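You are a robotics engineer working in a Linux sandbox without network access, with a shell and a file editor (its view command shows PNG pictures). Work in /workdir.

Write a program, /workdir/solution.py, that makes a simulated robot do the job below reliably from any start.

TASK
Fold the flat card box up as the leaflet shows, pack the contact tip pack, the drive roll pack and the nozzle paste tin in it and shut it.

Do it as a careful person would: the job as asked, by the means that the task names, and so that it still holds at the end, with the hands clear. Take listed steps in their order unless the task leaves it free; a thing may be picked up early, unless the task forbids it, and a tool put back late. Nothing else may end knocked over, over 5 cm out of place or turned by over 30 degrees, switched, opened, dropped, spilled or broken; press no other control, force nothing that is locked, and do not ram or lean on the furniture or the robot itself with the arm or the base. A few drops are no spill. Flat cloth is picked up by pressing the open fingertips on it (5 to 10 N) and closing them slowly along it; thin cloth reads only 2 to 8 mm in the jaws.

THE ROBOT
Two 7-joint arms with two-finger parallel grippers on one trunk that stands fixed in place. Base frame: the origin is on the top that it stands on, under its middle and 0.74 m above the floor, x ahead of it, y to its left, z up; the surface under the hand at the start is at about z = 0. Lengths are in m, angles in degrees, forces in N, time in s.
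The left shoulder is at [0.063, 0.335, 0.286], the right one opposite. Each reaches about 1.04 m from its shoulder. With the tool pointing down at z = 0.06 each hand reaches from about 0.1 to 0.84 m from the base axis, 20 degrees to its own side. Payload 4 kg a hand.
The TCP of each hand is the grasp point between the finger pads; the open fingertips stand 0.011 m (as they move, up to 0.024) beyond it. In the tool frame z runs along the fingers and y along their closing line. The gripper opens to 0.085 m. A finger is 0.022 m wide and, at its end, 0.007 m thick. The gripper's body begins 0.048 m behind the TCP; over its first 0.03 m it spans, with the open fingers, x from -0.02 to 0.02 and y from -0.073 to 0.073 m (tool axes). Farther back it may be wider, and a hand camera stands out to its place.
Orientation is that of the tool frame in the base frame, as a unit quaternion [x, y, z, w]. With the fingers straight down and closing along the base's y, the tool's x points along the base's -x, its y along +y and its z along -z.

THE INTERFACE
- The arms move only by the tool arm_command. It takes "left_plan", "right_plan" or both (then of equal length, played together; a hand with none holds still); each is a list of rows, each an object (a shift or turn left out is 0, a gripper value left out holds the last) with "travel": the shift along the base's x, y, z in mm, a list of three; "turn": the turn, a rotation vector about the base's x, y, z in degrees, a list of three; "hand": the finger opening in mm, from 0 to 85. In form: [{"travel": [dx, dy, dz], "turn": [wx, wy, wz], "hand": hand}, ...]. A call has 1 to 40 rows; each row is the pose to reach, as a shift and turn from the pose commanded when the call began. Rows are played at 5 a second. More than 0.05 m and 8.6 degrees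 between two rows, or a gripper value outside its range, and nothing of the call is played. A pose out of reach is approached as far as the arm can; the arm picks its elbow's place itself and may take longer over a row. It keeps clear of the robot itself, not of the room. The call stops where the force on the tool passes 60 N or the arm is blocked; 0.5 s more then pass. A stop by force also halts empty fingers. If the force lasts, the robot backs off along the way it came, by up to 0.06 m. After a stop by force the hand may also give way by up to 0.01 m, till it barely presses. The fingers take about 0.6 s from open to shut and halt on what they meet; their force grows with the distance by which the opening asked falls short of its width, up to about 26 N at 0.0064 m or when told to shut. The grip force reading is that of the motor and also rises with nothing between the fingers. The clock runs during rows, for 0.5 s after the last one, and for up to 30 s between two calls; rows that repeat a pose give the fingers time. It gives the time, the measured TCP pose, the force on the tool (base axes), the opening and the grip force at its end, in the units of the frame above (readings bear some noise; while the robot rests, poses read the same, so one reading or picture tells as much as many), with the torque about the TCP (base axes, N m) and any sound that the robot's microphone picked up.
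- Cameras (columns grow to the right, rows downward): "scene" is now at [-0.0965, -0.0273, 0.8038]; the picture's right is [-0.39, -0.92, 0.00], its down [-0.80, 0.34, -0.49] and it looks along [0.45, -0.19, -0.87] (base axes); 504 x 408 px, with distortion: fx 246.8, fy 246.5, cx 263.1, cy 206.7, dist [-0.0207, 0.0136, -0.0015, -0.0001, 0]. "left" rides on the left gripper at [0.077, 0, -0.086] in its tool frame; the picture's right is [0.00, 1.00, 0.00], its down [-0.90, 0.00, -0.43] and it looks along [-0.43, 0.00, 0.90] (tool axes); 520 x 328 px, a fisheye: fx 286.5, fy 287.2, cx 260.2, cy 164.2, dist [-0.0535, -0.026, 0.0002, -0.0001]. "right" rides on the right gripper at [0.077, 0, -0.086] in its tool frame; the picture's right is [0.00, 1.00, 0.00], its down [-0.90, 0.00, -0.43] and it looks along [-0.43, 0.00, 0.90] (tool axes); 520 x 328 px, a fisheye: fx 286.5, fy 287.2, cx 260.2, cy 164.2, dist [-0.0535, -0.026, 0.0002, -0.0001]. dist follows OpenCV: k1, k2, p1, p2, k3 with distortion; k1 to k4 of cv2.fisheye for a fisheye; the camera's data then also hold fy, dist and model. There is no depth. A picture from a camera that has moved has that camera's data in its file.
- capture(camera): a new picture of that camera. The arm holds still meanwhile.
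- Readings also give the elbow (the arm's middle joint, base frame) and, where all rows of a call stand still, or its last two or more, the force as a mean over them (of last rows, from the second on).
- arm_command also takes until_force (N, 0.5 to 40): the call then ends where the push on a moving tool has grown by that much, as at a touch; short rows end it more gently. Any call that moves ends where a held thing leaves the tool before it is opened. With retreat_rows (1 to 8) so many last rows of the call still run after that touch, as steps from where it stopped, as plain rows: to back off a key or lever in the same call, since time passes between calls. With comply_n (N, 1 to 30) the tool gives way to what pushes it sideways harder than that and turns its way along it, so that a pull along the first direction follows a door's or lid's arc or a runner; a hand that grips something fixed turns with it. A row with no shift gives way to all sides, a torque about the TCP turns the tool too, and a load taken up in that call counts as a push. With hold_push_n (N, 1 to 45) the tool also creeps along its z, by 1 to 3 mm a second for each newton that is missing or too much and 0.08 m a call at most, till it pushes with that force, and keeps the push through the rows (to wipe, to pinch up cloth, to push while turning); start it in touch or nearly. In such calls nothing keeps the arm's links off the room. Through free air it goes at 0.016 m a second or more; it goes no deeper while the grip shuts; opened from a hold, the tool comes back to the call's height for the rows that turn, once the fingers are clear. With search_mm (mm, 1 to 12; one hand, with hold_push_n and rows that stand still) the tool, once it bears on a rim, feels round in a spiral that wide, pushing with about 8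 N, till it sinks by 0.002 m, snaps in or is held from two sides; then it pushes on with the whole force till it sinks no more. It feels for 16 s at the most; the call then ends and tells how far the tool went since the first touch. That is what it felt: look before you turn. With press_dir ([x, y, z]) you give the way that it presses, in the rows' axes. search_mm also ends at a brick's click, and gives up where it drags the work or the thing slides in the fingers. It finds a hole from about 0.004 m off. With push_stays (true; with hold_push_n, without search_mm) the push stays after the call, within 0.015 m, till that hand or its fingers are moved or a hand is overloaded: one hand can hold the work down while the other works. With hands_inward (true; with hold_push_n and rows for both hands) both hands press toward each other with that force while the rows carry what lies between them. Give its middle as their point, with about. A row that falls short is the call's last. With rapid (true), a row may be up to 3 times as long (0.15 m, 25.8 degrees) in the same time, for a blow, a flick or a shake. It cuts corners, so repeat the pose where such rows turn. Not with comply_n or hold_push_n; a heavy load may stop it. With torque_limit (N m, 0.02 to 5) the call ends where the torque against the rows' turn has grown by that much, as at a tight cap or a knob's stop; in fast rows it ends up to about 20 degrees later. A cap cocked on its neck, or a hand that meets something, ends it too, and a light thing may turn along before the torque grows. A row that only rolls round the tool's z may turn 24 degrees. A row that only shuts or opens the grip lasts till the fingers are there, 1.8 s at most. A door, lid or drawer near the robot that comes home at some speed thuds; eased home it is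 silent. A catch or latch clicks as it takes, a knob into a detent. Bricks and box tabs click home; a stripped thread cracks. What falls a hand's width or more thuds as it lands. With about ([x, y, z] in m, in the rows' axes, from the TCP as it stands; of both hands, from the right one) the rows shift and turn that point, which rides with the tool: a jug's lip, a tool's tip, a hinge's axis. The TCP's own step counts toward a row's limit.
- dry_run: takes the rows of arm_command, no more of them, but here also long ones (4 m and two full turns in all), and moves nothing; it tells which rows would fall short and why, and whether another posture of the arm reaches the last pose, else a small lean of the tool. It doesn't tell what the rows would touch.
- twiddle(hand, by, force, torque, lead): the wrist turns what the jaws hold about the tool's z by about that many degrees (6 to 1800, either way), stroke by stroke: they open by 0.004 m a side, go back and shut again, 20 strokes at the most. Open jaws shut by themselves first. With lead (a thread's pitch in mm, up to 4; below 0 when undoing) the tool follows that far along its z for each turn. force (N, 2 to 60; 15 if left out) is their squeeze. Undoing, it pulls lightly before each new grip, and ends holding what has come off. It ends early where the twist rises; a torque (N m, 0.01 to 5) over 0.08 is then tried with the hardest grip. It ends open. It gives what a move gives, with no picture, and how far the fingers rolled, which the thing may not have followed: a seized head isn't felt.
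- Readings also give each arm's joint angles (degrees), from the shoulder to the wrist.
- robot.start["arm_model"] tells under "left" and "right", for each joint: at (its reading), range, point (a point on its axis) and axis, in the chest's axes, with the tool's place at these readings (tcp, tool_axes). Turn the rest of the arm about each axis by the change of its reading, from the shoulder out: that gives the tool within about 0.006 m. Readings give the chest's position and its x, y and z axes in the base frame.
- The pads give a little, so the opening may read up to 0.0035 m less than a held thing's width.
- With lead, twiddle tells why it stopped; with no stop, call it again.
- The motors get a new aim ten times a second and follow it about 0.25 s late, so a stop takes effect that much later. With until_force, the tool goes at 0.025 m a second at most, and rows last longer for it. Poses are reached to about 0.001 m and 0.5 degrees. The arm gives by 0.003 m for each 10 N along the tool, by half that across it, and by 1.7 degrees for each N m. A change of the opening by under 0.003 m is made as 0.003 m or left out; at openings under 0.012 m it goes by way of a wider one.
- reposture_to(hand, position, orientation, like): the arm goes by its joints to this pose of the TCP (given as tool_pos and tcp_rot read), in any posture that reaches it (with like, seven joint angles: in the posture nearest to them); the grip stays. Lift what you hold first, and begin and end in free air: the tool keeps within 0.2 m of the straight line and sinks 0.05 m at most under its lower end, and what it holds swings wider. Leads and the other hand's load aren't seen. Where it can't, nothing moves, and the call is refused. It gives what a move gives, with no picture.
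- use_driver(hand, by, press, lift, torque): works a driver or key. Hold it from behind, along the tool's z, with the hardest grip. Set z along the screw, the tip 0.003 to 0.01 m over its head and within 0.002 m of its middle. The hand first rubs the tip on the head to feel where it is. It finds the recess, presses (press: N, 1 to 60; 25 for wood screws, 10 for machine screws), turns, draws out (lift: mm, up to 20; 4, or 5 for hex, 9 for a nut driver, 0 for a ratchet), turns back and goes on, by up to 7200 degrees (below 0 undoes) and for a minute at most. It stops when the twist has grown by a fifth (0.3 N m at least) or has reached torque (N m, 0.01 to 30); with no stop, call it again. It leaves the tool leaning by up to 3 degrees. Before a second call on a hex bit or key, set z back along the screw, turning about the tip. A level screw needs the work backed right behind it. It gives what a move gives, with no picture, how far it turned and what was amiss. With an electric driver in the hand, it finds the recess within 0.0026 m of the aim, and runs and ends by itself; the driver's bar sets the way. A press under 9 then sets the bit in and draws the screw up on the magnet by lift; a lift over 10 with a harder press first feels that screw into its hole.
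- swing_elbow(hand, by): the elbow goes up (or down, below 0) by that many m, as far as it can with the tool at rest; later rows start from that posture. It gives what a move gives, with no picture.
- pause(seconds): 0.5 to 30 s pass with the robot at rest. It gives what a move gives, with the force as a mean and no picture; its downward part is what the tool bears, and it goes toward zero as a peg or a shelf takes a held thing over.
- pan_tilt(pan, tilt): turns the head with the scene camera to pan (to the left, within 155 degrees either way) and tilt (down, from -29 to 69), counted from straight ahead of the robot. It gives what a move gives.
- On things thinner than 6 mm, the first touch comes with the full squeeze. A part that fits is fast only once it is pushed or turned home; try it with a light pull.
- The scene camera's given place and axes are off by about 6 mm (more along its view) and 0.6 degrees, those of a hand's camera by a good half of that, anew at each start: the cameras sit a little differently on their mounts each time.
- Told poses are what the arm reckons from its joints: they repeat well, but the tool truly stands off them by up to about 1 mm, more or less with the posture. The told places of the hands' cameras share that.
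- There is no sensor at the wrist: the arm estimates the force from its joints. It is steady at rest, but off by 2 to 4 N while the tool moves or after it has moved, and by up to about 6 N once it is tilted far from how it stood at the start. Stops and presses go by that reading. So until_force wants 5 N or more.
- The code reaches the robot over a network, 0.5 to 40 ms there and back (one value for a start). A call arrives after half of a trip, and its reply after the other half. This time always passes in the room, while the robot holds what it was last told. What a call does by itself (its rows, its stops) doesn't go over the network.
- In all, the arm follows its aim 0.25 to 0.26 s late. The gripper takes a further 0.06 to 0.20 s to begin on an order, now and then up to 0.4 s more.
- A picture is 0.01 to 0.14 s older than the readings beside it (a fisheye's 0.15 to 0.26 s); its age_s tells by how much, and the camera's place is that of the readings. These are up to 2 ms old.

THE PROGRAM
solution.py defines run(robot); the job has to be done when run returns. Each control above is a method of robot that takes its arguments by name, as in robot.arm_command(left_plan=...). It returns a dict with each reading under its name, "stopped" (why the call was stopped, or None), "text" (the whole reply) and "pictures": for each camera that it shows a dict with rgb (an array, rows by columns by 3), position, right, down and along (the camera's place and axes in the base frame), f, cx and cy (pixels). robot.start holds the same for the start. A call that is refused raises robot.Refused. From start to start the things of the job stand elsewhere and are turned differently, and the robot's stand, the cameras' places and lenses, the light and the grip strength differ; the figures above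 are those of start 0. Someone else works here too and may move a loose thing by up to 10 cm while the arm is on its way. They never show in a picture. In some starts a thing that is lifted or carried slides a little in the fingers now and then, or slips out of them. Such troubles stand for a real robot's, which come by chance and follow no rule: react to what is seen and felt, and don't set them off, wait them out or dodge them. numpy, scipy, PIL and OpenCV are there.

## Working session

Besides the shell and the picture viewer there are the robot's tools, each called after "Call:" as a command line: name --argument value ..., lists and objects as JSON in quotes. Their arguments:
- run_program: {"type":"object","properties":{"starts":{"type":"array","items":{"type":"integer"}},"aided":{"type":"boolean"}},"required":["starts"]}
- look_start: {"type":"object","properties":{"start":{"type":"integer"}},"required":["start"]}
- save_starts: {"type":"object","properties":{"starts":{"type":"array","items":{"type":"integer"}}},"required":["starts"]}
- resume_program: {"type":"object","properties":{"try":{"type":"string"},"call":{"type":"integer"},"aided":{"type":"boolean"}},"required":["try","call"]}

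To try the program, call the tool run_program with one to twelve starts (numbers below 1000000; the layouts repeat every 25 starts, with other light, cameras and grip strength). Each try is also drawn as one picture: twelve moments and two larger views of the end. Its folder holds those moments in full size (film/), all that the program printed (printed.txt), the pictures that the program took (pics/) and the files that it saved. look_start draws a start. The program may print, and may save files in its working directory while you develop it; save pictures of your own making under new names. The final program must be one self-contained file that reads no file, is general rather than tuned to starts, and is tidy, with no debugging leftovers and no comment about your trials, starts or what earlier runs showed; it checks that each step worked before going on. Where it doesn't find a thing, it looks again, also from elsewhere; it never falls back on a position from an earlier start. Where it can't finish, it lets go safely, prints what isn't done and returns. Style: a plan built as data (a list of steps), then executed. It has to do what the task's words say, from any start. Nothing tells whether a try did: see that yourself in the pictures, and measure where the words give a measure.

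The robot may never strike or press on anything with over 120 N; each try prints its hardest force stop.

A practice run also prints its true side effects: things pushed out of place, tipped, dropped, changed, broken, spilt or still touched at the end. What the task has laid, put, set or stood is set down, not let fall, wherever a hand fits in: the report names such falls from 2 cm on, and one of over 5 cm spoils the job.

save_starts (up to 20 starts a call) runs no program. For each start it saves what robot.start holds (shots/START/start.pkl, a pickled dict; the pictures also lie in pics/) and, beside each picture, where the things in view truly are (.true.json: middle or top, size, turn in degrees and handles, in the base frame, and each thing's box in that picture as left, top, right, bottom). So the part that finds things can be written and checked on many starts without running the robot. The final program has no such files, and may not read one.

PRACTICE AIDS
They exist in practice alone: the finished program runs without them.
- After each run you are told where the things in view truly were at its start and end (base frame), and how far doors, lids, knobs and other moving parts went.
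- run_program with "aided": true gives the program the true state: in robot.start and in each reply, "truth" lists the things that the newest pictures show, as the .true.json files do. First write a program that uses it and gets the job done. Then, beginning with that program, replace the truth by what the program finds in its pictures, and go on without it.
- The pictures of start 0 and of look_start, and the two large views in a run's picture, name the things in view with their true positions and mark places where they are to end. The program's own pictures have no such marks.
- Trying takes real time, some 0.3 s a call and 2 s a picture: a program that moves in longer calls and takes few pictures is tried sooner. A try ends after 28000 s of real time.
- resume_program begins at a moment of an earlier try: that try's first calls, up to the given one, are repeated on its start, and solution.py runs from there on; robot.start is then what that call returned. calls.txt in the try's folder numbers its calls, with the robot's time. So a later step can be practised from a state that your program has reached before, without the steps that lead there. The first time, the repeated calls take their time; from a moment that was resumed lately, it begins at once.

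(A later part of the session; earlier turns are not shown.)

```bash
cd /workdir; cat src/d_plan.py src/e_rig.py
```

```text
# ---------------------------------------------------------------- choosing postures and routes

@dataclass
class Way:
    """One way for a hand to do something: the poses that it passes, in the frame of the thing."""
    poses: np.ndarray
    opening: float = 0
    cost: float = 0
    detail: dict = field(default_factory=dict)
    hand: str = None
    joints: np.ndarray = None
    merit: float = -9

    @property
    def toll(self):
        return self.cost + 0.15 * self.detail.get("failures", 0)


def rate(hand, ways, frame, scene):
    """Those of the ways that the hand can take, best first, each with its posture and merit."""
    poses = frame @ np.array([way.poses for way in ways])
    opening = np.array([way.opening for way in ways], float)[:, None]
    span = norm(poses[..., :3, 3] - WRIST_TO_TIP * poses[..., :3, 2] - SHOULDER[hand])
    kept = np.flatnonzero((span.min(1) > 255) & (span.max(1) < 722))
    if not len(kept):
        return []
    room = (scene.distance(hand_balls(poses[kept], opening[kept])) - HAND_BALLS[:, 3]).min((1, 2))
    tips = poses[kept][..., :3, 3]
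    room = np.minimum(room, np.where(tips[..., 2] < 2 * CARD, scene.inset(tips) - 10, np.inf).min(1))
    kept, room = kept[room > 6], room[room > 6]
    if not len(kept):
        return []
    joints, elbow, spare = inverse(hand, poses[kept])
    for k in range(1, joints.shape[1]):
        flipped = np.abs(joints[:, k, :, 0, 4] - joints[:, k - 1, :, 0, 4]) > 90
        joints[:, k] = np.where(flipped[..., None, None], joints[:, k, :, ::-1], joints[:, k])
    margin = (np.minimum(joints - JOINT_LOW, JOINT_HIGH - joints) * vec(1, 1, 1, 3, 1, 1, 1)).min((1, 4))
    jump = np.abs(np.diff(joints[..., :5], axis=1, prepend=joints[:, :1, ..., :5])).max((1, 4))
    jump = np.maximum(jump, np.abs(np.diff(joints[..., 6], axis=1, prepend=joints[:, :1, ..., 6])).max(1) - 90)
    arm_room = (scene.distance(arm_balls(hand, poses[kept][:, :, None], elbow)) - ARM_RADIUS).min((1, 3))
    slack = np.minimum(np.minimum(margin / 25, (75 - jump) / 30), arm_room[..., None] / 40)
    slack = np.minimum(slack, np.minimum(np.minimum(room / 22, spare.min(1) / 45), 1)[:, None, None])
    twist = np.abs(joints[..., 4]).max(1)
    merit = np.where(slack > 0.28, slack - np.abs(SWIVELS)[:, None] / 250 - twist / 900, -9).reshape(len(kept), -1)
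    joints = joints.reshape(joints.shape[:2] + (-1, 7))
    rated = [replace(ways[index], hand=hand, joints=joints[k, :, merit[k].argmax()], merit=merit[k].max() - ways[index].toll)
             for k, index in enumerate(kept) if merit[k].max() > -9]
    return sorted(rated, key=lambda way: -way.merit)


def best_single(ways, frame, scene, hands=HANDS):
    rated = [way for hand in hands for way in rate(hand, ways, frame, scene)[:1]]
    return max(rated, key=lambda way: way.merit, default=None)


@dataclass
class Choice:
    work: Way = None
    hold: Way = None
    merit: float = -9

    def shun(self):
        """Makes these ways dearer, so that another try tends to go differently."""
        for way in filter(None, (self.work, self.hold)):
            way.detail["failures"] = way.detail.get("failures", 0) + 1


def best_pair(works, holds, frame, scene):
    """The best working way and holding way that are in line and leave room for each other."""
    best = Choice()
    holds = list(compress(holds, scene.inset(apply(frame, np.array([way.poses[1][:3, 3] for way in holds]))) > 40))
    for hand in HANDS if holds else ():
        workers = rate(hand, works, frame, scene)[:12]
        holders = rate(OTHER[hand], holds, frame, scene) if workers and workers[0].merit > best.merit else []
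        if not holders:
            continue
        waiting, held = [body_balls(OTHER[hand], np.array([way.joints[k] for way in holders]), 0) for k in (0, -1)]
        spots, merits = np.array([way.poses[1][:3, 3] for way in holders]), np.array([way.merit for way in holders])
        for work in workers:
            aside = np.abs(unapply(work.detail["frame"], spots)[:, 1]) if "frame" in work.detail else 0 * merits
            fit = np.flatnonzero((aside < 16) & (merits + 0.1 > best.merit))[:120]
            if work.merit > best.merit and len(fit):
                bodies = body_balls(hand, work.joints, work.opening)
                gap = np.minimum(body_gap(bodies, held[fit]).min(0), body_gap(bodies[:1], waiting[fit])[0])
                merit = np.minimum(np.minimum(work.merit, merits[fit] + 0.1), gap / 30) + 0.05 * (merits[fit] - 1)
                merit[gap < 9] = -9
                if merit.max() > best.merit:
                    best = Choice(work, holders[fit[merit.argmax()]], merit.max())
    return best


GOOD, FAIR = 0.42, 0.08
FOOTING = np.array([(-45, -40, 0), (45, -40, 0), (-45, 50, 0), (45, 50, 0), (0, 95, 0)], float)


@dataclass
class Job:
    """A piece of work on the box: its ways, the holds that go with it and the shapes that the box takes."""
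    works: list
    holds: list
    states: list
    footing: np.ndarray = field(default_factory=lambda: FOOTING)
    hands: tuple = HANDS
    moves_with_box: bool = True

    @cached_property
    def card(self):
        return np.unique(np.vstack([card_points(angles, 20) for angles in self.states]).round(), axis=0)

    def choose(self, box, scene):
        raised = self.card[self.card[:, 2] > CARD]
        if scene.distance(apply(box, raised)).min() < 5 or scene.inset(apply(box, self.footing)).min() < 0:
            return Choice()
        if self.holds:
            return best_pair(self.works, self.holds, box, scene)
        work = best_single(self.works, box, scene, self.hands)
        return Choice(work, None, work.merit) if work else Choice()


def find_slide(start, goal, grips, scene):
    """The best way to slide the box straight from one place to another by one of the grips, if there is one."""
    distance, angle = apart(start, goal)
    frames = np.array([between(start, goal, share) for share in np.linspace(0, 1, int(distance / 12 + angle / 3) + 2)])
    room = scene.distance(placed(frames, card_points(scene.angles)), card=True)
    inset = scene.inset(placed(frames, FOOTING)).min(1)
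    if (room < np.minimum(room[0] - 2, 5)).any() or inset.min() < min(inset[0] - 2, 8):
        return None
    keys = [between(start, goal, share) for share in np.linspace(0, 1, int(angle / 30 + distance / 120) + 3)]
    ways = [replace(grip, poses=np.array([keys[0] @ grip.poses[0]] + [key @ grip.poses[1] for key in keys]
                                         + [keys[-1] @ grip.poses[0]]), detail={"grip": grip.poses[1], "goal": goal})
            for grip in grips]
    best = best_single(ways, np.eye(4), scene)
    return best if best and best.merit > FAIR else None


class Stations:
    """The places before the trunk to which the box could be slid, on a grid of x, y and yaw around where it lies."""
    PITCH = 15
    # A rough hand: x, distance behind the tip and radius of its balls; the last is the wrist.
    BALLS = np.array([(0, 30, 16), (0, 110, 52), (66, 150, 42), (0, WRIST_TO_TIP, 54)])

    def __init__(self, scene, grips, turning):
        self.scene, self.grips = scene, grips
        self.corner = shifted(scene.bench, -scene.bench[:3, :2] @ (scene.bench_half + 90))
        cells = np.mgrid[tuple(slice(0, size, self.PITCH) for size in (*(2 * scene.bench_half + 180), 380))]
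        self.field = scene.distance(apply(self.corner, np.moveaxis(cells, 0, -1)), card=True)
        steps = np.arange(-550, 551, 22)
        frames = grid_frames(scene.box, steps, steps, np.arange(0, 360 if turning else 1, 9))
        self.shape, self.frames = frames.shape[:3], frames.reshape(-1, 4, 4)
        self.start = np.ravel_multi_index((len(steps) // 2, len(steps) // 2, 0), self.shape)

        inset = scene.inset(placed(self.frames, FOOTING)).min(1)
        nodes = np.flatnonzero((inset >= min(inset[self.start] - 1, 10)) & (self.frames[:, 0, 3] >= min(scene.box[0, 3] - 20, 100)))
        room = self.room(nodes, card_points(scene.angles, 30))
        away = norm(np.array(np.unravel_index(nodes, self.shape)[:2]).T - len(steps) // 2)
        free = room >= np.minimum(room[nodes == self.start][0] - 1 + 3 * np.maximum(away - 2, 0), 6)
        nodes, room = nodes[free], room[free]
        movable = np.max([self.promise(hand, grips, nodes) for hand in HANDS], 0) > 0.25
        toll = np.full(len(self.frames), np.inf)
        toll[nodes[movable]] = 1 + np.clip((30 - room[movable]) / 10, 0, 3)
        self.effort = np.full(len(self.frames), np.inf)
        self.effort[self.start] = 0
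        for _ in range(90):
            nearest = ndimage.minimum_filter(self.effort.reshape(self.shape), 3, mode=("nearest", "nearest", "wrap"))
            self.effort = np.minimum(self.effort, nearest.ravel() + toll)

    def gaps(self, points):
        cells = np.moveaxis(unapply(self.corner, points), -1, 0) / self.PITCH
        return ndimage.map_coordinates(self.field, cells, order=1, mode="nearest")

    def room(self, nodes, points):
        return np.concatenate([self.gaps(placed(self.frames[part], points)).min(1)
                               for part in np.array_split(nodes, len(nodes) // 2000 + 1)])

    def promise(self, hand, ways, nodes):
        """A quick guess at the merit of the hand's best way at each of the nodes."""
        best = np.zeros(len(nodes))
        for index in np.random.default_rng(0).permutation(len(ways))[:14]:
            way = ways[index]
            balls = placed(way.poses[1::2], np.column_stack([self.BALLS[:, 0], 0 * self.BALLS[:, 0], -self.BALLS[:, 1]]))
            span = norm(placed(self.frames[nodes], balls[:, -1]) - SHOULDER[hand])
            merit = np.minimum(np.minimum(span.min(1) - 250, 735 - span.max(1)) / 45, 1) - way.cost
            better = np.flatnonzero(merit > best)
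            room = self.gaps(placed(self.frames[nodes[better]], balls.reshape(-1, 3))) - np.tile(self.BALLS[:, 2], len(balls))
            best[better] = np.maximum(best[better], np.minimum(merit[better], room.min(1) / 22))
        return best

    def prospect(self, job, nodes):
        """The same for a whole job."""
        merit = np.zeros(len(nodes))
        able = np.flatnonzero(self.scene.inset(placed(self.frames[nodes], np.vstack([FOOTING, job.footing]))).min(1) > 8)
        able = able[self.room(nodes[able], job.card[job.card[:, 2] > CARD][::7]) > 8]
        for hand in job.hands:
            work = self.promise(hand, job.works, nodes[able])
            fit, work = able[work > 0], work[work > 0]
            hold = self.promise(OTHER[hand], job.holds, nodes[fit]) if job.holds else 1
            merit[fit] = np.maximum(merit[fit], np.minimum(work, hold + 0.15))
        return np.minimum(merit, 0.8)

    def slides(self, node):
        """Straight slides that lead to the node, if there are any."""
        path, moves = [node], np.array(list(product((0, -1, 1), repeat=3)))
        while path[-1] != self.start:
            around = np.ravel_multi_index((np.unravel_index(path[-1], self.shape) + moves).T, self.shape, ("clip", "clip", "wrap"))
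            path.append(around[self.effort[around].argmin()])
        slides, done = [], len(path) - 1
        while done > 0:
            for ahead in np.unique(np.linspace(0, done - 1, 8).astype(int)):
                slide = find_slide(self.frames[path[done]], self.frames[path[ahead]], self.grips, self.scene)
                if slide:
                    break
            else:
                return None
            slides, done = slides + [slide], ahead
        return slides

    def find(self, jobs, later, least, margin):
        """Slides to a place with that margin round the walls, where one of the jobs has more than the least merit."""
        nodes, card = np.flatnonzero(np.isfinite(self.effort)), card_points(self.scene.angles, 30)
        room = self.room(nodes, np.vstack([card[card[:, 2] > CARD], 60 * Z]))
        prospects = np.array([self.prospect(job, nodes) for job in jobs])
        kept = (prospects.max(0) > 0.2) & (room > margin)
        if not kept.any():
            return None
        nodes, prospects = nodes[kept], prospects[:, kept]
        rank = (prospects.max(0) + prospects.sum(0) + 0.5 * sum(self.prospect(job, nodes) for job in later)
                + np.minimum(room[kept], 45) / 80 - self.effort[nodes] / 40)
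        cells, best = np.array(np.unravel_index(nodes, self.shape)).T, None
        for attempt in range(70):
            k = rank.argmax()
            merit = max(jobs[j].choose(self.frames[nodes[k]], self.scene).merit for j in np.argsort(-prospects[:, k])[:2])
            slides = self.slides(nodes[k]) if merit > least else None
            if slides:
                best, least = slides, merit + 0.05
            if best and (least > GOOD + 0.15 or (least > GOOD and attempt > 20)):
                break
            rank -= 0.5 * (np.abs(cells - cells[k]).max(1) <= 1) + 0.1 * (np.abs(cells - cells[k]).max(1) <= 3)
            rank[k] = -np.inf
        return best


class Router:
    """Finds joint-space routes for one arm through free air."""
    WEIGHTS = vec(1, 1, 1, 1, .5, .6, .3)
    rng = np.random.default_rng(0)

    def __init__(self, hand, scene, opening, other_body, caution):
        self.hand, self.scene, self.opening, self.other_body, self.caution = hand, scene, opening, other_body, caution

    def room(self, joints):
        balls = body_balls(self.hand, joints, self.opening)
        gaps = np.minimum(self.scene.distance(balls), balls[..., 2])
        if self.scene.box is not None:
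            low = balls[..., 2] < 330
            gaps[low] = np.minimum(gaps[low], self.scene.box_distance(balls[low]))
        own = norm(balls[:, :-12, None] - balls[:, None, -4:]).min(-1) - ARM_RADIUS
        gaps[:, :-12] = np.minimum(gaps[:, :-12], own)
        return np.minimum((gaps - BALL_RADII).min(-1), body_gap(balls, self.other_body[None])[:, 0] - self.caution)

    def advance(self, first, last):
        """The postures on the way while there is ample room, or as much as at an end of the route that is near."""
        samples = np.linspace(first, last, int(np.abs(last - first).max() / 2.5) + 2)
        wanted = np.min([least + 0.8 * np.abs(samples - end).max(-1) for end, least in self.ends], 0)
        free = self.room(samples) >= np.minimum(wanted, 30)
        return samples if free.all() else samples[:max(free.argmin() - 1, 1)]

    def clear(self, first, last):
        return np.array_equal(self.advance(first, last)[-1], last)

    def guess(self, near, toward):
        """A posture to try: one that lifts the hand from near where it is, or any between the two, roughly."""
        if self.rng.random() < 0.5:
            guess = near + self.rng.random(7) * (toward - near) + self.rng.normal(0, 30, 7)
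        else:
            joints = near + self.rng.uniform(0, 0.7) * (self.rng.random() < 0.5) * (toward - near)
            target = shifted(forward(self.hand, joints)[0], self.rng.normal(0, 60, 3) + self.rng.uniform(30, 260) * Z)
            tilt = turn(self.rng.normal(size=3), self.rng.uniform(0, 25))
            guess = nearest_posture(self.hand, target @ pose(np.zeros(3), tilt), joints)
        return np.clip(guess, JOINT_LOW + 8, JOINT_HIGH - 8)

    def route(self, start, goal, attempts):
        """Grows a tree of routes from either end till they meet."""
        self.ends = list(zip((start, goal), self.room(np.array([start, goal])) - 3))
        if body_gap(body_balls(self.hand, goal[None], self.opening), self.other_body[None]).min() < 3:
            return None
        if self.clear(start, goal):
            return [start, goal]
        trees = ([[start]], [[goal]])
        for attempt in range(attempts):
            mine, theirs = trees[attempt % 2], trees[1 - attempt % 2]
            aim, branches = self.guess(mine[self.rng.integers(len(mine))][-1], theirs[0][0]), []
            for tree in (mine, theirs):
                branch = tree[norm((np.array([branch[-1] for branch in tree]) - aim) * self.WEIGHTS).argmin()]
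                way = self.advance(branch[-1], aim)
                if len(way) < 2:
                    break
                aim = way[-1]
                tree.append(branch + [aim])
                branches.append(tree[-1])
            if len(branches) == 2 and np.array_equal(branches[0][-1], aim):
                return self.shortened((branches[0] + branches[1][-2::-1])[::1 - 2 * (attempt % 2)])
        return None

    def shortened(self, route):
        for _ in range(40):
            first, last = np.sort(self.rng.uniform(0, len(route) - 1, 2))
            a, b = [route[int(at)] + at % 1 * (route[int(at) + 1] - route[int(at)]) for at in (first, last)]
            if int(first) < int(last) and self.clear(a, b):
                route = route[:int(first) + 1] + [a, b] + route[int(last) + 1:]
        kept, at = route[:1], 0
        while at < len(route) - 1:
            at = next(k for k in range(len(route) - 1, at, -1) if k == at + 1 or self.clear(route[at], route[k]))
            kept.append(route[at])
        return kept

    def strides(self, route):
        """The route in strides so short that the tool keeps near the straight line of each."""
        stops = []
        for a, b in zip(route, route[1:]):
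            tips = forward(self.hand, np.linspace(a, b, 9))[0][:, :3, 3]
            bow = rod_distance(tips, tips[0], tips[-1] + 1e-3, 0).max()
            if bow > 90 or tips[:, 2].min() < tips[[0, -1], 2].min() - 25 or np.abs(b - a).max() > 120:
                stops += self.strides([a, (a + b) / 2, b])
            else:
                stops.append(b)
        return stops


# ---------------------------------------------------------------- driving the robot

MOST_GIVE = 28     # an arm that lags its aim by much more counts as blocked


class Rig:
    """The robot in this program's units, with the poses last commanded."""

    def __init__(self, robot):
        self.robot, self.reading = robot, robot.start
        self.aim = {hand: self.measured(hand) for hand in HANDS}
        self.clicks = 0

    def measured(self, hand):
        axes = Rotation.from_quat(self.reading[hand + "_tcp_rot"]).as_matrix()
        return pose(1000 * np.array(self.reading[hand + "_tool_pos"]) + TCP_TO_TIP * axes[:, 2], axes)

    def force(self, hand):
        return np.array(self.reading[hand + "_contact_force"])

    def opening(self, hand):
        return 1000 * self.reading[hand + "_gripper_width"]

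    def is_holding(self, hand):
        return self.opening(hand) > 12 and self.reading[hand + "_finger_force"] > 8

    def posture(self, hand):
        return nearest_posture(hand, self.aim[hand], np.array(self.reading[hand + "_joint angles"]))

    def body(self, hand):
        return body_balls(hand, self.posture(hand), self.opening(hand))

    def call(self, control, **arguments):
        try:
            return getattr(self.robot, control)(**arguments)
        except self.robot.Refused as refusal:
            self.aim = {hand: self.measured(hand) for hand in HANDS}
            raise Trouble(f"the robot refused: {refusal}") from None

    def take(self, reply, hands=(), may_stop=False):
        self.reading = reply
        self.clicks += " ".join(re.findall("heard:(.*)", reply["text"])).count("click")
        log_reply(self, reply)
        if reply["stopped"] or "out of reach" in reply["text"]:
            self.aim.update({hand: self.measured(hand) for hand in (HANDS if reply["stopped"] else hands)})
            if not reply["stopped"]:
                raise OutOfReach("a pose was out of reach")
            if not may_stop:
                raise Trouble(f"the arm {reply['stopped']}")

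    def rows(self, hand, waypoints, step):
        """Poses and openings, one for each row; a waypoint is a pose or a pose with an opening."""
        rows, last = [], self.aim[hand]
        for waypoint in waypoints:
            target, opening = waypoint if isinstance(waypoint, tuple) else (waypoint, None)
            distance, angle = apart(last, target)
            count = max(1, int(np.ceil(max(distance / step, angle / 8) - 1e-6)))
            rows += [(between(last, target, (k + 1) / count), opening) for k in range(count)]
            last = target
        return rows

    def play(self, plans, step=30, carrying=False, **options):
        """Moves the hands together, each through its waypoints."""
        rows = {hand: self.rows(hand, waypoints, step) for hand, waypoints in plans.items()}
        first, count = 0, max(map(len, rows.values()))
        while first < count:
            arguments = {}
            for hand, all_rows in rows.items():
                begin, plan = self.aim[hand], []
                for k in range(first, min(first + 40, count)):
                    target, opening = all_rows[min(k, len(all_rows) - 1)]
                    spin = Rotation.from_matrix(target[:3, :3] @ begin[:3, :3].T).as_rotvec()
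                    plan.append({"travel": ((target - begin) @ vec(0, 0, -TCP_TO_TIP, 1))[:3].tolist(),
                                 "turn": np.degrees(spin).tolist()})
                    if opening is not None:
                        plan[-1]["hand"] = float(opening)
                arguments[hand + "_plan"], self.aim[hand] = plan, target
            reply = self.call("arm_command", **arguments, **options)
            let_go, idle = re.search(r"row (\d+).*held thing left", reply["stopped"] or ""), {
                hand: [self.aim[hand]] for hand in HANDS if hand not in plans}
            self.take(reply, plans, "until_force" in options or (let_go and not carrying))
            if let_go:
                if idle:
                    self.play(idle, 8)
                remaining = {hand: all_rows[min(first + int(let_go[1]) - 1, len(all_rows) - 1):] for hand, all_rows in rows.items()}
                return self.play(remaining, step + 1, **options)
            if reply["stopped"]:
                return
            first += 40

    def move(self, hand, *waypoints, **options):
        self.play({hand: waypoints}, **options)

    def push(self, hand, *waypoints, limit=20):
        """Moves the hand slowly against card, which should give way before the force grows by the limit."""
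        self.move(hand, *waypoints, step=8, until_force=limit)
        if self.reading["stopped"]:
            raise Trouble("the card did not give way")

    def nudge(self, hand, shift, **options):
        self.move(hand, shifted(self.aim[hand], shift), **options)

    def grip(self, hand, opening):
        self.move(hand, (self.aim[hand], opening))

    def wait(self, seconds):
        self.take(self.call("pause", seconds=seconds))

    def loaded(self, hand, target, force):
        """The pose to ask for so that the fingertips push with that force when they are at the target."""
        give = compliance(hand, self.posture(hand)) @ force
        return shifted(target, give * min(1, MOST_GIVE / max(norm(give), 1)))

    def bear(self, hand, target, force, leeway):
        """Pushes with the force from about the target on, till the fingertips go no further. Gives their pose."""
        direction, here = unit(force), target
        for _ in range(6):
            self.move(hand, self.loaded(hand, here, force), step=5)
            further = (self.measured(hand) - here)[:3, 3] @ direction
            here = shifted(here, further * direction)
            log_bear(self, hand, further, force)
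            if abs((here - target)[:3, 3] @ direction) > leeway:
                break
            if abs(further) < 1:
                return here
        raise Trouble("the hand found nothing to bear on where it should be")

    def insist(self, hand):
        """Makes up for how far the arm gives under its load."""
        target = self.aim[hand][:3, 3]
        for _ in range(3):
            missing = target - self.measured(hand)[:3, 3]
            if np.linalg.norm(missing) < 1 or np.linalg.norm(self.force(hand)) > 24:
                break
            self.nudge(hand, missing)

    def travel(self, hand, goal, scene, attempts=600):
        """Takes the arm to the posture through free air; False if there is no route."""
        if np.abs(goal - self.posture(hand)).max() < 0.5:
            return True
        for caution in (15, 40, 65):
            router = Router(hand, scene, self.opening(hand), self.body(OTHER[hand]), caution)
            route = router.route(self.posture(hand), goal, attempts)
            if route is None:
                break
            with suppress(OutOfReach):
                for joints in router.strides(route):
                    self.stride(hand, joints)
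                return True
        return False

    def stride(self, hand, joints):
        """Goes by the joints; where the robot won't, as it is close to the other arm, by rows along the same path."""
        path = forward(hand, np.linspace(self.posture(hand), joints, 9))[0]
        try:
            reply = self.call(
                "reposture_to", hand=hand, position=(apply(path[-1], -TCP_TO_TIP * Z) / 1000).tolist(),
                orientation=Rotation.from_matrix(path[-1, :3, :3]).as_quat().tolist(), like=joints.tolist())
        except Trouble:
            log('   by rows', hand)
            return self.move(hand, *path[1:])
        self.aim[hand] = path[-1]
        self.take(reply, [hand])
        log_stride(self, hand, joints)
```

```bash
cd /workdir; cat src/f1_view.py src/f3_eyes.py
```

```text
# ---------------------------------------------------------------- pictures

TABLE_WARMTH, CARD_WARMTH = -0.235, 0.43     # log of red over blue, against neutral grey
WARMTH_BINS = np.linspace(-1, 1, 201)


class Camera:
    """What has been learned about one camera: its colour cast and how it sits on its mount."""

    def __init__(self, columns):
        self.columns, self.mount, self.votes = columns, np.eye(4), np.zeros(len(WARMTH_BINS) - 1)

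    def cast(self, warmths):
        """The warmth of neutral grey, told from where grey, table and card cluster in all pictures so far."""
        self.votes += np.histogram(warmths, WARMTH_BINS)[0]
        votes, casts = np.sqrt(ndimage.gaussian_filter1d(self.votes, 2)), np.arange(-0.16, 0.27, 0.005)
        fit = sum(np.interp(casts + known, WARMTH_BINS[1:] - 0.005, votes) for known in (TABLE_WARMTH, 0, CARD_WARMTH))
        return casts[fit.argmax()]


class View:
    """One picture, with what its pixels look like."""

    def __init__(self, camera, picture, scene, balls, radii):
        self.camera, self.lens, self.scene, self.trim = camera, picture, scene, np.eye(4)
        self.told = pose(1000 * np.array(picture["position"]), np.column_stack([picture[k] for k in ("right", "down", "along")]))
        self.rgb = np.asarray(picture["rgb"], np.float32)
        red, green, blue = np.moveaxis(np.log(cv2.GaussianBlur(self.rgb, (0, 0), 0.7) + 2), -1, 0)
        self.shade, self.light = green, np.exp(green) / np.percentile(np.exp(green), 85)
        cast = camera.cast((red - blue)[self.light > 0.4])
        self.warmth, self.green = red - blue - cast, green - (red + blue) / 2
        self.table = (np.abs(self.warmth + 0.3) < 0.15) & (np.abs(self.green) < 0.07) & (self.light > 0.25)
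        self.card = (self.warmth > 0.24) & (self.warmth < 1.2) & (np.abs(self.green - 0.07) < 0.12) & (self.light > 0.1)
        self.hidden = self.covered(self.ball_rims(balls, radii))
        self.shown = 1 - self.hidden.astype(np.float32)
        self.kind = (self.card.astype(np.float32) - self.table) * self.shown

    @property
    def frame(self):
        return self.told @ self.camera.mount @ self.trim

    def leaflet_pixels(self):
        corners = np.vstack([LEAFLET_FACE, LEAFLET_FACE[:2] * vec(1, -1, 1)]) * 1.03
        return self.covered([apply(self.scene.leaflet, np.vstack([np.linspace(a, b, 12) for a, b in product(corners, corners)]))])

    def blind_pixels(self):
        """Where the robot or the leaflet hides the bench."""
        return self.hidden | self.leaflet_pixels()

    @cached_property
    def backdrop(self):
        """Like kind, but without the card that the leaflet's drawings show."""
        return np.where(self.leaflet_pixels() & self.card, 0, self.kind)

    def project(self, points):
        """Pixels for points in the base frame; far off the picture for points that are out of view."""
        x, y, z = np.moveaxis(unapply(self.frame, points), -1, 0)
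        lens, k, off_axis = self.lens, self.lens["dist"], np.hypot(x, y) + 1e-9
        angle = np.arctan2(off_axis, z)
        if lens["model"] == "fisheye":
            square = angle * angle
            scale = angle * (1 + square * (k[0] + square * (k[1] + square * (k[2] + square * k[3])))) / off_axis
            u, v = x * scale, y * scale
        else:
            x, y = x / np.maximum(z, 1), y / np.maximum(z, 1)
            square = x * x + y * y
            scale = 1 + square * (k[0] + square * (k[1] + square * k[4]))
            u = x * scale + 2 * k[2] * x * y + k[3] * (square + 2 * x * x)
            v = y * scale + 2 * k[3] * x * y + k[2] * (square + 2 * y * y)
        return np.stack([np.where(angle < 1.02, lens["cx"] + lens["f"] * u, -999), lens["cy"] + lens["fy"] * v], -1)

    @staticmethod
    def read(image, pixels, outside=0):
        return ndimage.map_coordinates(np.asarray(image, np.float32), [pixels[..., 1], pixels[..., 0]], order=1, cval=outside)

    def at(self, image, points, outside=0):
        return self.read(image, self.project(points), outside)

    def ball_rims(self, balls, radii):
        far = norm(balls - self.frame[:3, 3]) > radii + 25
        balls, radii = balls[far], radii[far]
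        sight = unit(balls - self.frame[:3, 3])
        across = unit(np.cross(sight, self.frame[:3, 0] + 0.01))
        cosine, sine = cos_sin(np.arange(0, 360, 20)[:, None, None])
        return np.swapaxes(balls + radii[:, None] * (cosine * across + sine * np.cross(sight, across)), 0, 1)

    def covered(self, clouds):
        """The pixels inside the outlines of some clouds of points."""
        mask = np.zeros(self.light.shape, np.uint8)
        for cloud in clouds:
            pixels = self.project(cloud)
            pixels = pixels[pixels[:, 0] > -999].round().astype(np.int32)
            if len(pixels) > 2:
                cv2.fillConvexPoly(mask, cv2.convexHull(pixels), 1)
        return mask > 0


def seek(views, evidence, points, weights, origin, reach, swing):
    """The frame near the origin where weighted points gather most evidence, and the mean that they gather there."""
    size = norm(points).max()
    step = max(min(max(reach) / 4, size / 10), max(reach) / 20)
    spin = min(np.degrees(step / size) * 1.7, 12)
    evidence = [np.asarray(image, np.float32) for image in evidence]
    xs, ys, yaws = [np.arange(-(limit // pitch), limit // pitch + 1) * pitch
                    for limit, pitch in zip((*reach, swing), (step, step, spin))]
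    while True:
        frames = grid_frames(origin, xs, ys, yaws).reshape(-1, 4, 4)
        scores = np.concatenate([sum(view.at(image, placed(part, points)) for view, image in zip(views, evidence)) @ weights
                                 for part in np.array_split(frames, len(frames) // 2000 + 1)])
        origin = frames[scores.argmax()]
        if step < 1.2:
            return origin, scores.max() / np.abs(weights).sum()
        step, spin = step / 2, spin / 2
        xs = ys = np.arange(-3, 4) * step
        yaws = np.arange(-3, 4) * spin if swing else [0]


def patch(xs, ys, z=0):
    return np.stack(np.broadcast_arrays(np.asarray(xs, float)[:, None], ys, z), -1).reshape(-1, 3)


def bench_points(scene, pitch, z=0):
    return apply(scene.bench, patch(*[np.arange(-half, half, pitch) for half in scene.bench_half], z))


def find_bench(views):
    """The frame and half sizes of the blue top. Its back is the long side along which the dark wall stands."""
    steps = np.arange(-1300, 1300, 6)
    points = patch(steps, steps)
    votes = sum(view.at((2 * (view.table & (view.warmth < -0.17)) - 1) * ~view.hidden, points) for view in views)
    labels = ndimage.label(ndimage.binary_opening(votes.reshape(len(steps), -1) > 0.3, np.ones((7, 7))))[0].ravel()
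    points = points[(labels > 0) & (np.bincount(labels)[labels] > 700)]
    if not len(points):
        raise Trouble("the bench is not in sight")

    def extent(yaw):
        return np.percentile(unapply(flat_pose(0, 0, yaw), points)[:, :2], (0.3, 99.7), axis=0) + vec(-4, 4)[:, None]

    yaw = min(np.arange(0, 90, 0.5), key=lambda yaw: np.diff(extent(yaw), axis=0).prod())
    yaw += 90 * np.diff(extent(yaw), axis=0).argmax()
    low, high = extent(yaw)
    middle, half = flat_pose(0, 0, yaw) @ flat_pose(*(low + high) / 2, 0), (high - low) / 2
    beyond = patch(np.linspace(-half[0], half[0], 40), half[1] + vec(30, 60))
    return min((middle, middle @ flat_pose(0, 0, 180)), key=lambda frame: np.nanmedian(
        [view.at(view.light, apply(frame, beyond), np.nan) for view in views])), half


def leaflet_points(xs, shares):
    """Points of the leaflet's face, by how far up it they are."""
    return np.vstack([patch(xs, LEAFLET_FACE[0, 1:2] + share * (LEAFLET_FACE[2, 1] - LEAFLET_FACE[0, 1]), share * LEAFLET_FACE[2, 2])
                      for share in shares])


def find_leaflet(views, origin, reach, swing):
    """Fits the leaning board to the cream pixels, with bare table before it and beside it."""
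    evidence = []
    for view in views:
        cream = np.clip((cv2.GaussianBlur(view.warmth, (0, 0), 1) - 0.02) / 0.03, -0.3, 1) * np.where(view.card, 0.3, 1)
        evidence.append(np.where(view.table | (view.light < 0.45), -1, cream) * ~view.hidden)
    across = np.linspace(-204, 204, 9)
    inside = np.vstack([leaflet_points(across, (0.02, 0.25, 0.5, 0.75, 0.98)), patch(across[[0, -1]], vec(0, 85))])
    outside = np.vstack([leaflet_points((-217, 217), np.linspace(0, 1, 7)), patch(across, vec(-104))])
    weights = np.r_[np.ones(len(inside)), -np.ones(len(outside))]
    return seek(views, evidence, np.vstack([inside, outside]), weights, origin, reach, swing)[0]


def face_points(angles, spacing):
    """Points spread over the faces of all panels, in the box frame."""
    frames, grid = panel_frames(angles), patch(np.arange(-6, 7) * spacing, np.arange(-186, 318, spacing), CARD / 2)
    inside = (PANEL_PLANES[..., :3] @ grid.T - PANEL_PLANES[..., 3:]).max(1) < -0.5
    return np.vstack([apply(frames[name], grid[chosen]) for name, chosen in zip(PANELS, inside)])


def find_box(views, scene):
    """For each quarter turn of the box in its present shape, the place where it covers most card and least table."""
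    evidence = [(view.card - 2.0 * view.table) * ~view.blind_pixels() for view in views]
    spots, points = bench_points(scene, 12), face_points(scene.angles, 22)
    card = spots[np.any([view.at(image, spots) > 0.5 for view, image in zip(views, evidence)], 0)]
    if len(card) < 30:
        raise Trouble("the box is not in sight")
    middle = pose(points.mean(0) * vec(1, 1, 0))
    origins = [flat_pose(*np.median(card, 0)[:2], yaw) for yaw in range(0, 360, 90)]
    return [seek(views, evidence, unapply(middle, points), np.ones(len(points)), origin, (130, 130), 45)[0] @ np.linalg.inv(middle)
            for origin in origins]


def item_tint(view, name):
    """How strongly the pixels show the item's colour; they count as coloured from 1 on."""
    tint = ITEMS[name].tint
    return (tint[0] * view.warmth + tint[1] * view.green) / tint[2] * (view.light > 0.04)


def item_points(item, grow, z):
    """Points round an item, so far outside its outline."""
    half = item.size[:2] / 2 + grow
    if item.round:
        return np.column_stack([*(half[:, None] * cos_sin(np.arange(0, 360, 20))), np.full(18, z)])
    shares = np.linspace(-1, 1, 5)
    return np.vstack([patch(half[0] * shares, half[1] * vec(-1, 1), z), patch(half[0] * vec(-1, 1), half[1] * shares[1:-1], z)])


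def find_item(views, name, spots):
    """The item's frame, if a patch of its colour and size shows near one of the spots."""
    item = ITEMS[name]
    blind = [view.blind_pixels() for view in views]
    colours = [(item_tint(view, name) > 1) & ~mask for view, mask in zip(views, blind)]
    votes = sum(view.at(ndimage.uniform_filter(colour * 1.0, 5), spots) for view, colour in zip(views, colours))
    if votes.max() < 0.15:
        return None
    start = np.median(spots[(norm(spots - spots[votes.argmax()]) < 50) & (votes > 0.3 * votes.max())], 0)
    near = [k for k, view in enumerate(views) if view.at(~blind[k], start[None])[0] > 0.5]
    near = sorted(near, key=lambda k: norm(views[k].frame[:3, 3] - start))[:2]
    evidence = [ndimage.gaussian_filter(np.where((views[k].table | views[k].card) & ~colours[k], -1., 1), 1.2) * ~blind[k]
                for k in near]
    inside = np.vstack([item_points(item, grow, z)
                        for grow, z in ((-2, item.size[2]), (-9, item.size[2]), (-2, item.bright_from + 2))])
    outside = np.vstack([item_points(item, 3, z) for z in (item.bright_from, item.size[2])])
    weights = np.r_[np.ones(len(inside)), np.full(len(outside), -0.5)]
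    frame, score = seek([views[k] for k in near], evidence, np.vstack([inside, outside]), weights,
                        pose(start * vec(1, 1, 0)), (28, 28), 90 * (not item.round))
    return frame if score > 0.2 * len(near) else None


# ---------------------------------------------------------------- keeping track of things

HEAD = vec(-120, 0, 800)


class Eyes:
    """Keeps the scene up to date from the cameras."""

    def __init__(self, rig, scene):
        self.rig, self.scene, self.tracker = rig, scene, Tracker(scene)
        self.loose = set()     # creases that have been folded and are free to swing
        self.unseen = {}       # creases that have been worked and not seen since, with their angles before
        self.lost = True       # whether the box has to be looked for afresh
        self.handled = False   # whether it has been handled since the last look
        self.last_seen = {}    # where each item was last found
        self.faced, self.panorama = None, []

    def picture(self, camera):
        hiding = {hand: np.r_[:10] if hand == camera else np.r_[:len(BALL_RADII)] for hand in HANDS}
        balls = np.vstack([np.column_stack([self.rig.body(hand), BALL_RADII])[hiding[hand]] for hand in HANDS] + [TRUNK_BALLS])
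        balls = np.vstack([balls] + [(*self.rig.aim[hand][:3, 3], 42) for hand in HANDS if self.rig.is_holding(hand)])
        reply = self.rig.call("capture", camera=camera)
        log_picture(self, camera, reply)
        return View(self.tracker.cameras[camera], reply["pictures"][camera], self.scene, balls[:, :3], balls[:, 3] + 3)

    def turn_head(self, pan, tilt):
        self.rig.take(self.rig.call("pan_tilt", pan=float(np.clip(pan, -150, 150)), tilt=float(min(tilt, 68))))

    def look(self, point, hands):
        """Pictures from the hands and from the head, which turns toward the point."""
        if self.faced is None or norm(point - self.faced) > 150:
            x, y, z = point - HEAD
            self.turn_head(np.degrees(np.arctan2(y, x)), np.degrees(np.arctan2(-z, np.hypot(x, y))))
            self.faced = point
        self.rig.wait(0.5)
        return [self.picture(camera) for camera in (*hands, "scene")]

    def look_round(self):
        self.faced, self.panorama = None, []
        for pan in (-144, -72, 0, 72, 144):
            self.turn_head(pan, 58)
            self.rig.wait(0.5)
            self.panorama.append(self.picture("scene"))

    def survey(self):
        """Finds the bench, the leaflet, the box and those items that the head can see."""
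        scene = self.scene
        self.look_round()
        if scene.bench is None:
            scene.bench, scene.bench_half = find_bench(self.panorama)
            scene.leaflet = find_leaflet(self.panorama, scene.bench, scene.bench_half - 90, 40)
        self.note_items(self.panorama, [name for name in ITEMS if scene.box is None])
        self.place_box_afresh()

    def sharpen(self):
        """Goes over the first pictures again, once it is known how the cameras sit."""
        self.scene.leaflet = find_leaflet(self.panorama, self.scene.leaflet, (24, 24), 5)
        self.note_items(self.panorama)

    def doubt(self, shift, yaw, expected=()):
        """Takes note that the box has been handled, and of the angles that this was meant to leave."""
        self.handled, self.tracker.spread = True, self.tracker.widened(shift, yaw, dict.fromkeys(self.loose, 3.5))
        for name in expected:
            self.unseen.setdefault(name, self.scene.angles.get(name, 0))
            self.tracker.settle(name, expected[name], 3)
            self.loose.add(name)

    def forget(self):
        """Has everything looked for afresh."""
        self.lost = True
        self.scene.items.clear()

    def lock(self, angles):
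        """Takes note of creases that are now held at known angles."""
        for name, angle in angles.items():
            self.tracker.settle(name, angle, 0.6)
            self.unseen.pop(name, None)
            self.loose.discard(name)

    def trial(self, views, box, expected, shift, creases):
        """A fit that begins with a search over the whole range of the creases, given with their earlier angles."""
        guesses = [{**expected, **{name: before + share * (expected[name] - before) for name, before in creases.items()}}
                   for share in np.linspace(1, 0, 9 if creases else 1)]
        angles, leads = max(guesses, key=lambda angles: agreement(views, box, angles) + 2 * CLEAR_LEAD * (angles is guesses[0])), {}
        for name in sorted(creases, key=CREASES.index):
            angles[name], leads[name] = scan_crease(views, box, angles, name, 360)
        spread = self.tracker.widened(shift, shift / 4, {name: 3 if lead > CLEAR_LEAD else 8 for name, lead in leads.items()})
        return self.tracker.fit(views, box, angles, spread), leads

    def trials(self, views, boxes, shifts):
        """Rounds of fits from these places, which take ever less for granted."""
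        expected = self.scene.angles
        doubtful = {**{name: expected[name] for name in self.loose}, **self.unseen}
        for shift, creases in [(shift, self.unseen) for shift in shifts] + [(6, doubtful)]:
            yield [self.trial(views, box, expected, shift, creases) for box in boxes]
        if self.unseen:
            rough = [rough_fit(views, box, expected, list(self.unseen)) for box in boxes]
            yield [self.trial(views, box, angles, 4, {name: angles[name] for name in doubtful}) for box, angles in rough]

    def locate(self, views, boxes, shifts):
        """Takes over the best fit of the box to the views; the box is lost if none matches them."""
        fits = []
        for trials in self.trials(views, boxes, shifts):
            fits += trials
            fit, leads = max(fits, key=lambda trial: trial[0].match - 0.003 * len(trial[1]))
            if fit.match > 0.88:
                break
        self.lost = fit.match < 0.8
        if not self.lost:
            self.tracker.adopt(fit)
            for name in leads:
                angle, lead = scan_crease(views, fit.box, fit.angles, name, 18)
                self.tracker.settle(name, angle, 2 if lead > CLEAR_LEAD else 8)
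                if min(lead, leads[name] + 2) > CLEAR_LEAD:
                    self.unseen.pop(name, None)
        log_leads(self, leads, fit)
        log_box(self, f'{len(boxes)}x{len(fits)//len(boxes)}')

    def place_box_afresh(self):
        """Finds the box in the head's pictures, whichever way round it lies."""
        views = sorted(self.panorama, key=lambda view: -view.at(view.card, bench_points(self.scene, 20)).sum())[:2]
        self.locate(views, find_box(views, self.scene), [12])
        self.handled = True
        if self.lost:
            raise Trouble("the box does not look as it should")

    def watch_box(self, hands, within=np.inf):
        """Sees where the box is and how it is folded; it is a setback if it is not within so much of where it was."""
        before = self.scene.box
        views, self.handled = self.look(apply(before, 60 * Y), hands), False
        self.locate(views, [before], [1.5, 12])
        if self.lost or apart(before, self.scene.box) @ vec(1, 2) > within:
            raise Trouble("the box is not where it was")
        self.check_items(views)
        return views

    def note_items(self, views, names=ITEMS):
        """Looks for the items all over the bench; gives those that it finds."""
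        spots = bench_points(self.scene, 8, 14)
        found = {name: find_item(views, name, spots[self.scene.inset(spots) > 25]) for name in names}
        found = {name: frame for name, frame in found.items() if frame is not None and self.scene.inset(frame[:3, 3]) > 0}
        self.scene.items.update(found)
        self.last_seen.update(found)
        log_items(self, found)
        return found

    def check_items(self, views):
        """Forgets an item's place if the table is bare there, and looks for it again."""
        for name, frame in list(self.scene.items.items()):
            if max(view.at(-view.kind, apply(frame, item_points(ITEMS[name], -9, 9))).mean() for view in views) > 0.75:
                del self.scene.items[name]
                log('   gone', name)
                self.note_items(views, [name])

    def spot_item(self, name, point, hands):
        return name in self.note_items(self.look(point, hands), [name])

    def watch_item(self, name, hand, within):
        """How the item's place differs from what was known, as a shift and turn; it is a setback if that is much."""
        before = self.scene.items.pop(name)
        if not self.spot_item(name, before[:3, 3], [hand]):
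            raise Trouble(f"the {name} is no longer there")
        now = self.scene.items[name]
        spin = 0 if ITEMS[name].round else (yaw_of(now) - yaw_of(before) + 90) % 180 - 90
        if apart(before, now)[0] > within or abs(spin) > 20:
            raise Trouble(f"the {name} is not where it was")
        return flat_pose(*now[:2, 3], yaw_of(before) + spin) @ np.linalg.inv(before)

    def item_in_box(self, name):
        """The item's frame in the box frame, if it is seen to lie in the box."""
        box = self.scene.box
        found = find_item(self.look(box[:3, 3], HANDS), name, apply(box, patch(*[np.arange(-64, 65, 8)] * 2, 17)))
        return None if found is None else np.linalg.inv(box) @ found

    def likely_places(self, name):
        """Where the head saw most of the item's colour, then the middles of the parts of the bench that it did not see bare."""
        scene, spots = self.scene, bench_points(self.scene, 10, 9)
        spots = spots[(scene.distance(spots) > 15) & (scene.inset(spots) > 30)]
        tint = np.max([view.at(item_tint(view, name) * ~view.blind_pixels(), spots) for view in self.panorama], 0)
        places = [spots[tint.argmax()]]
        bare = np.max([view.at(-view.kind, spots) for view in self.panorama], 0)
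        spots = spots[(bare < 0.5) & (scene.box_distance(spots) > 20)][::2]
        while len(spots) and len(places) < 9:
            near = norm(spots[:, None] - spots) < 170
            cluster = near[near.sum(1).argmax()]
            places.append(spots[cluster].mean(0))
            spots = spots[~cluster]
        return places
```

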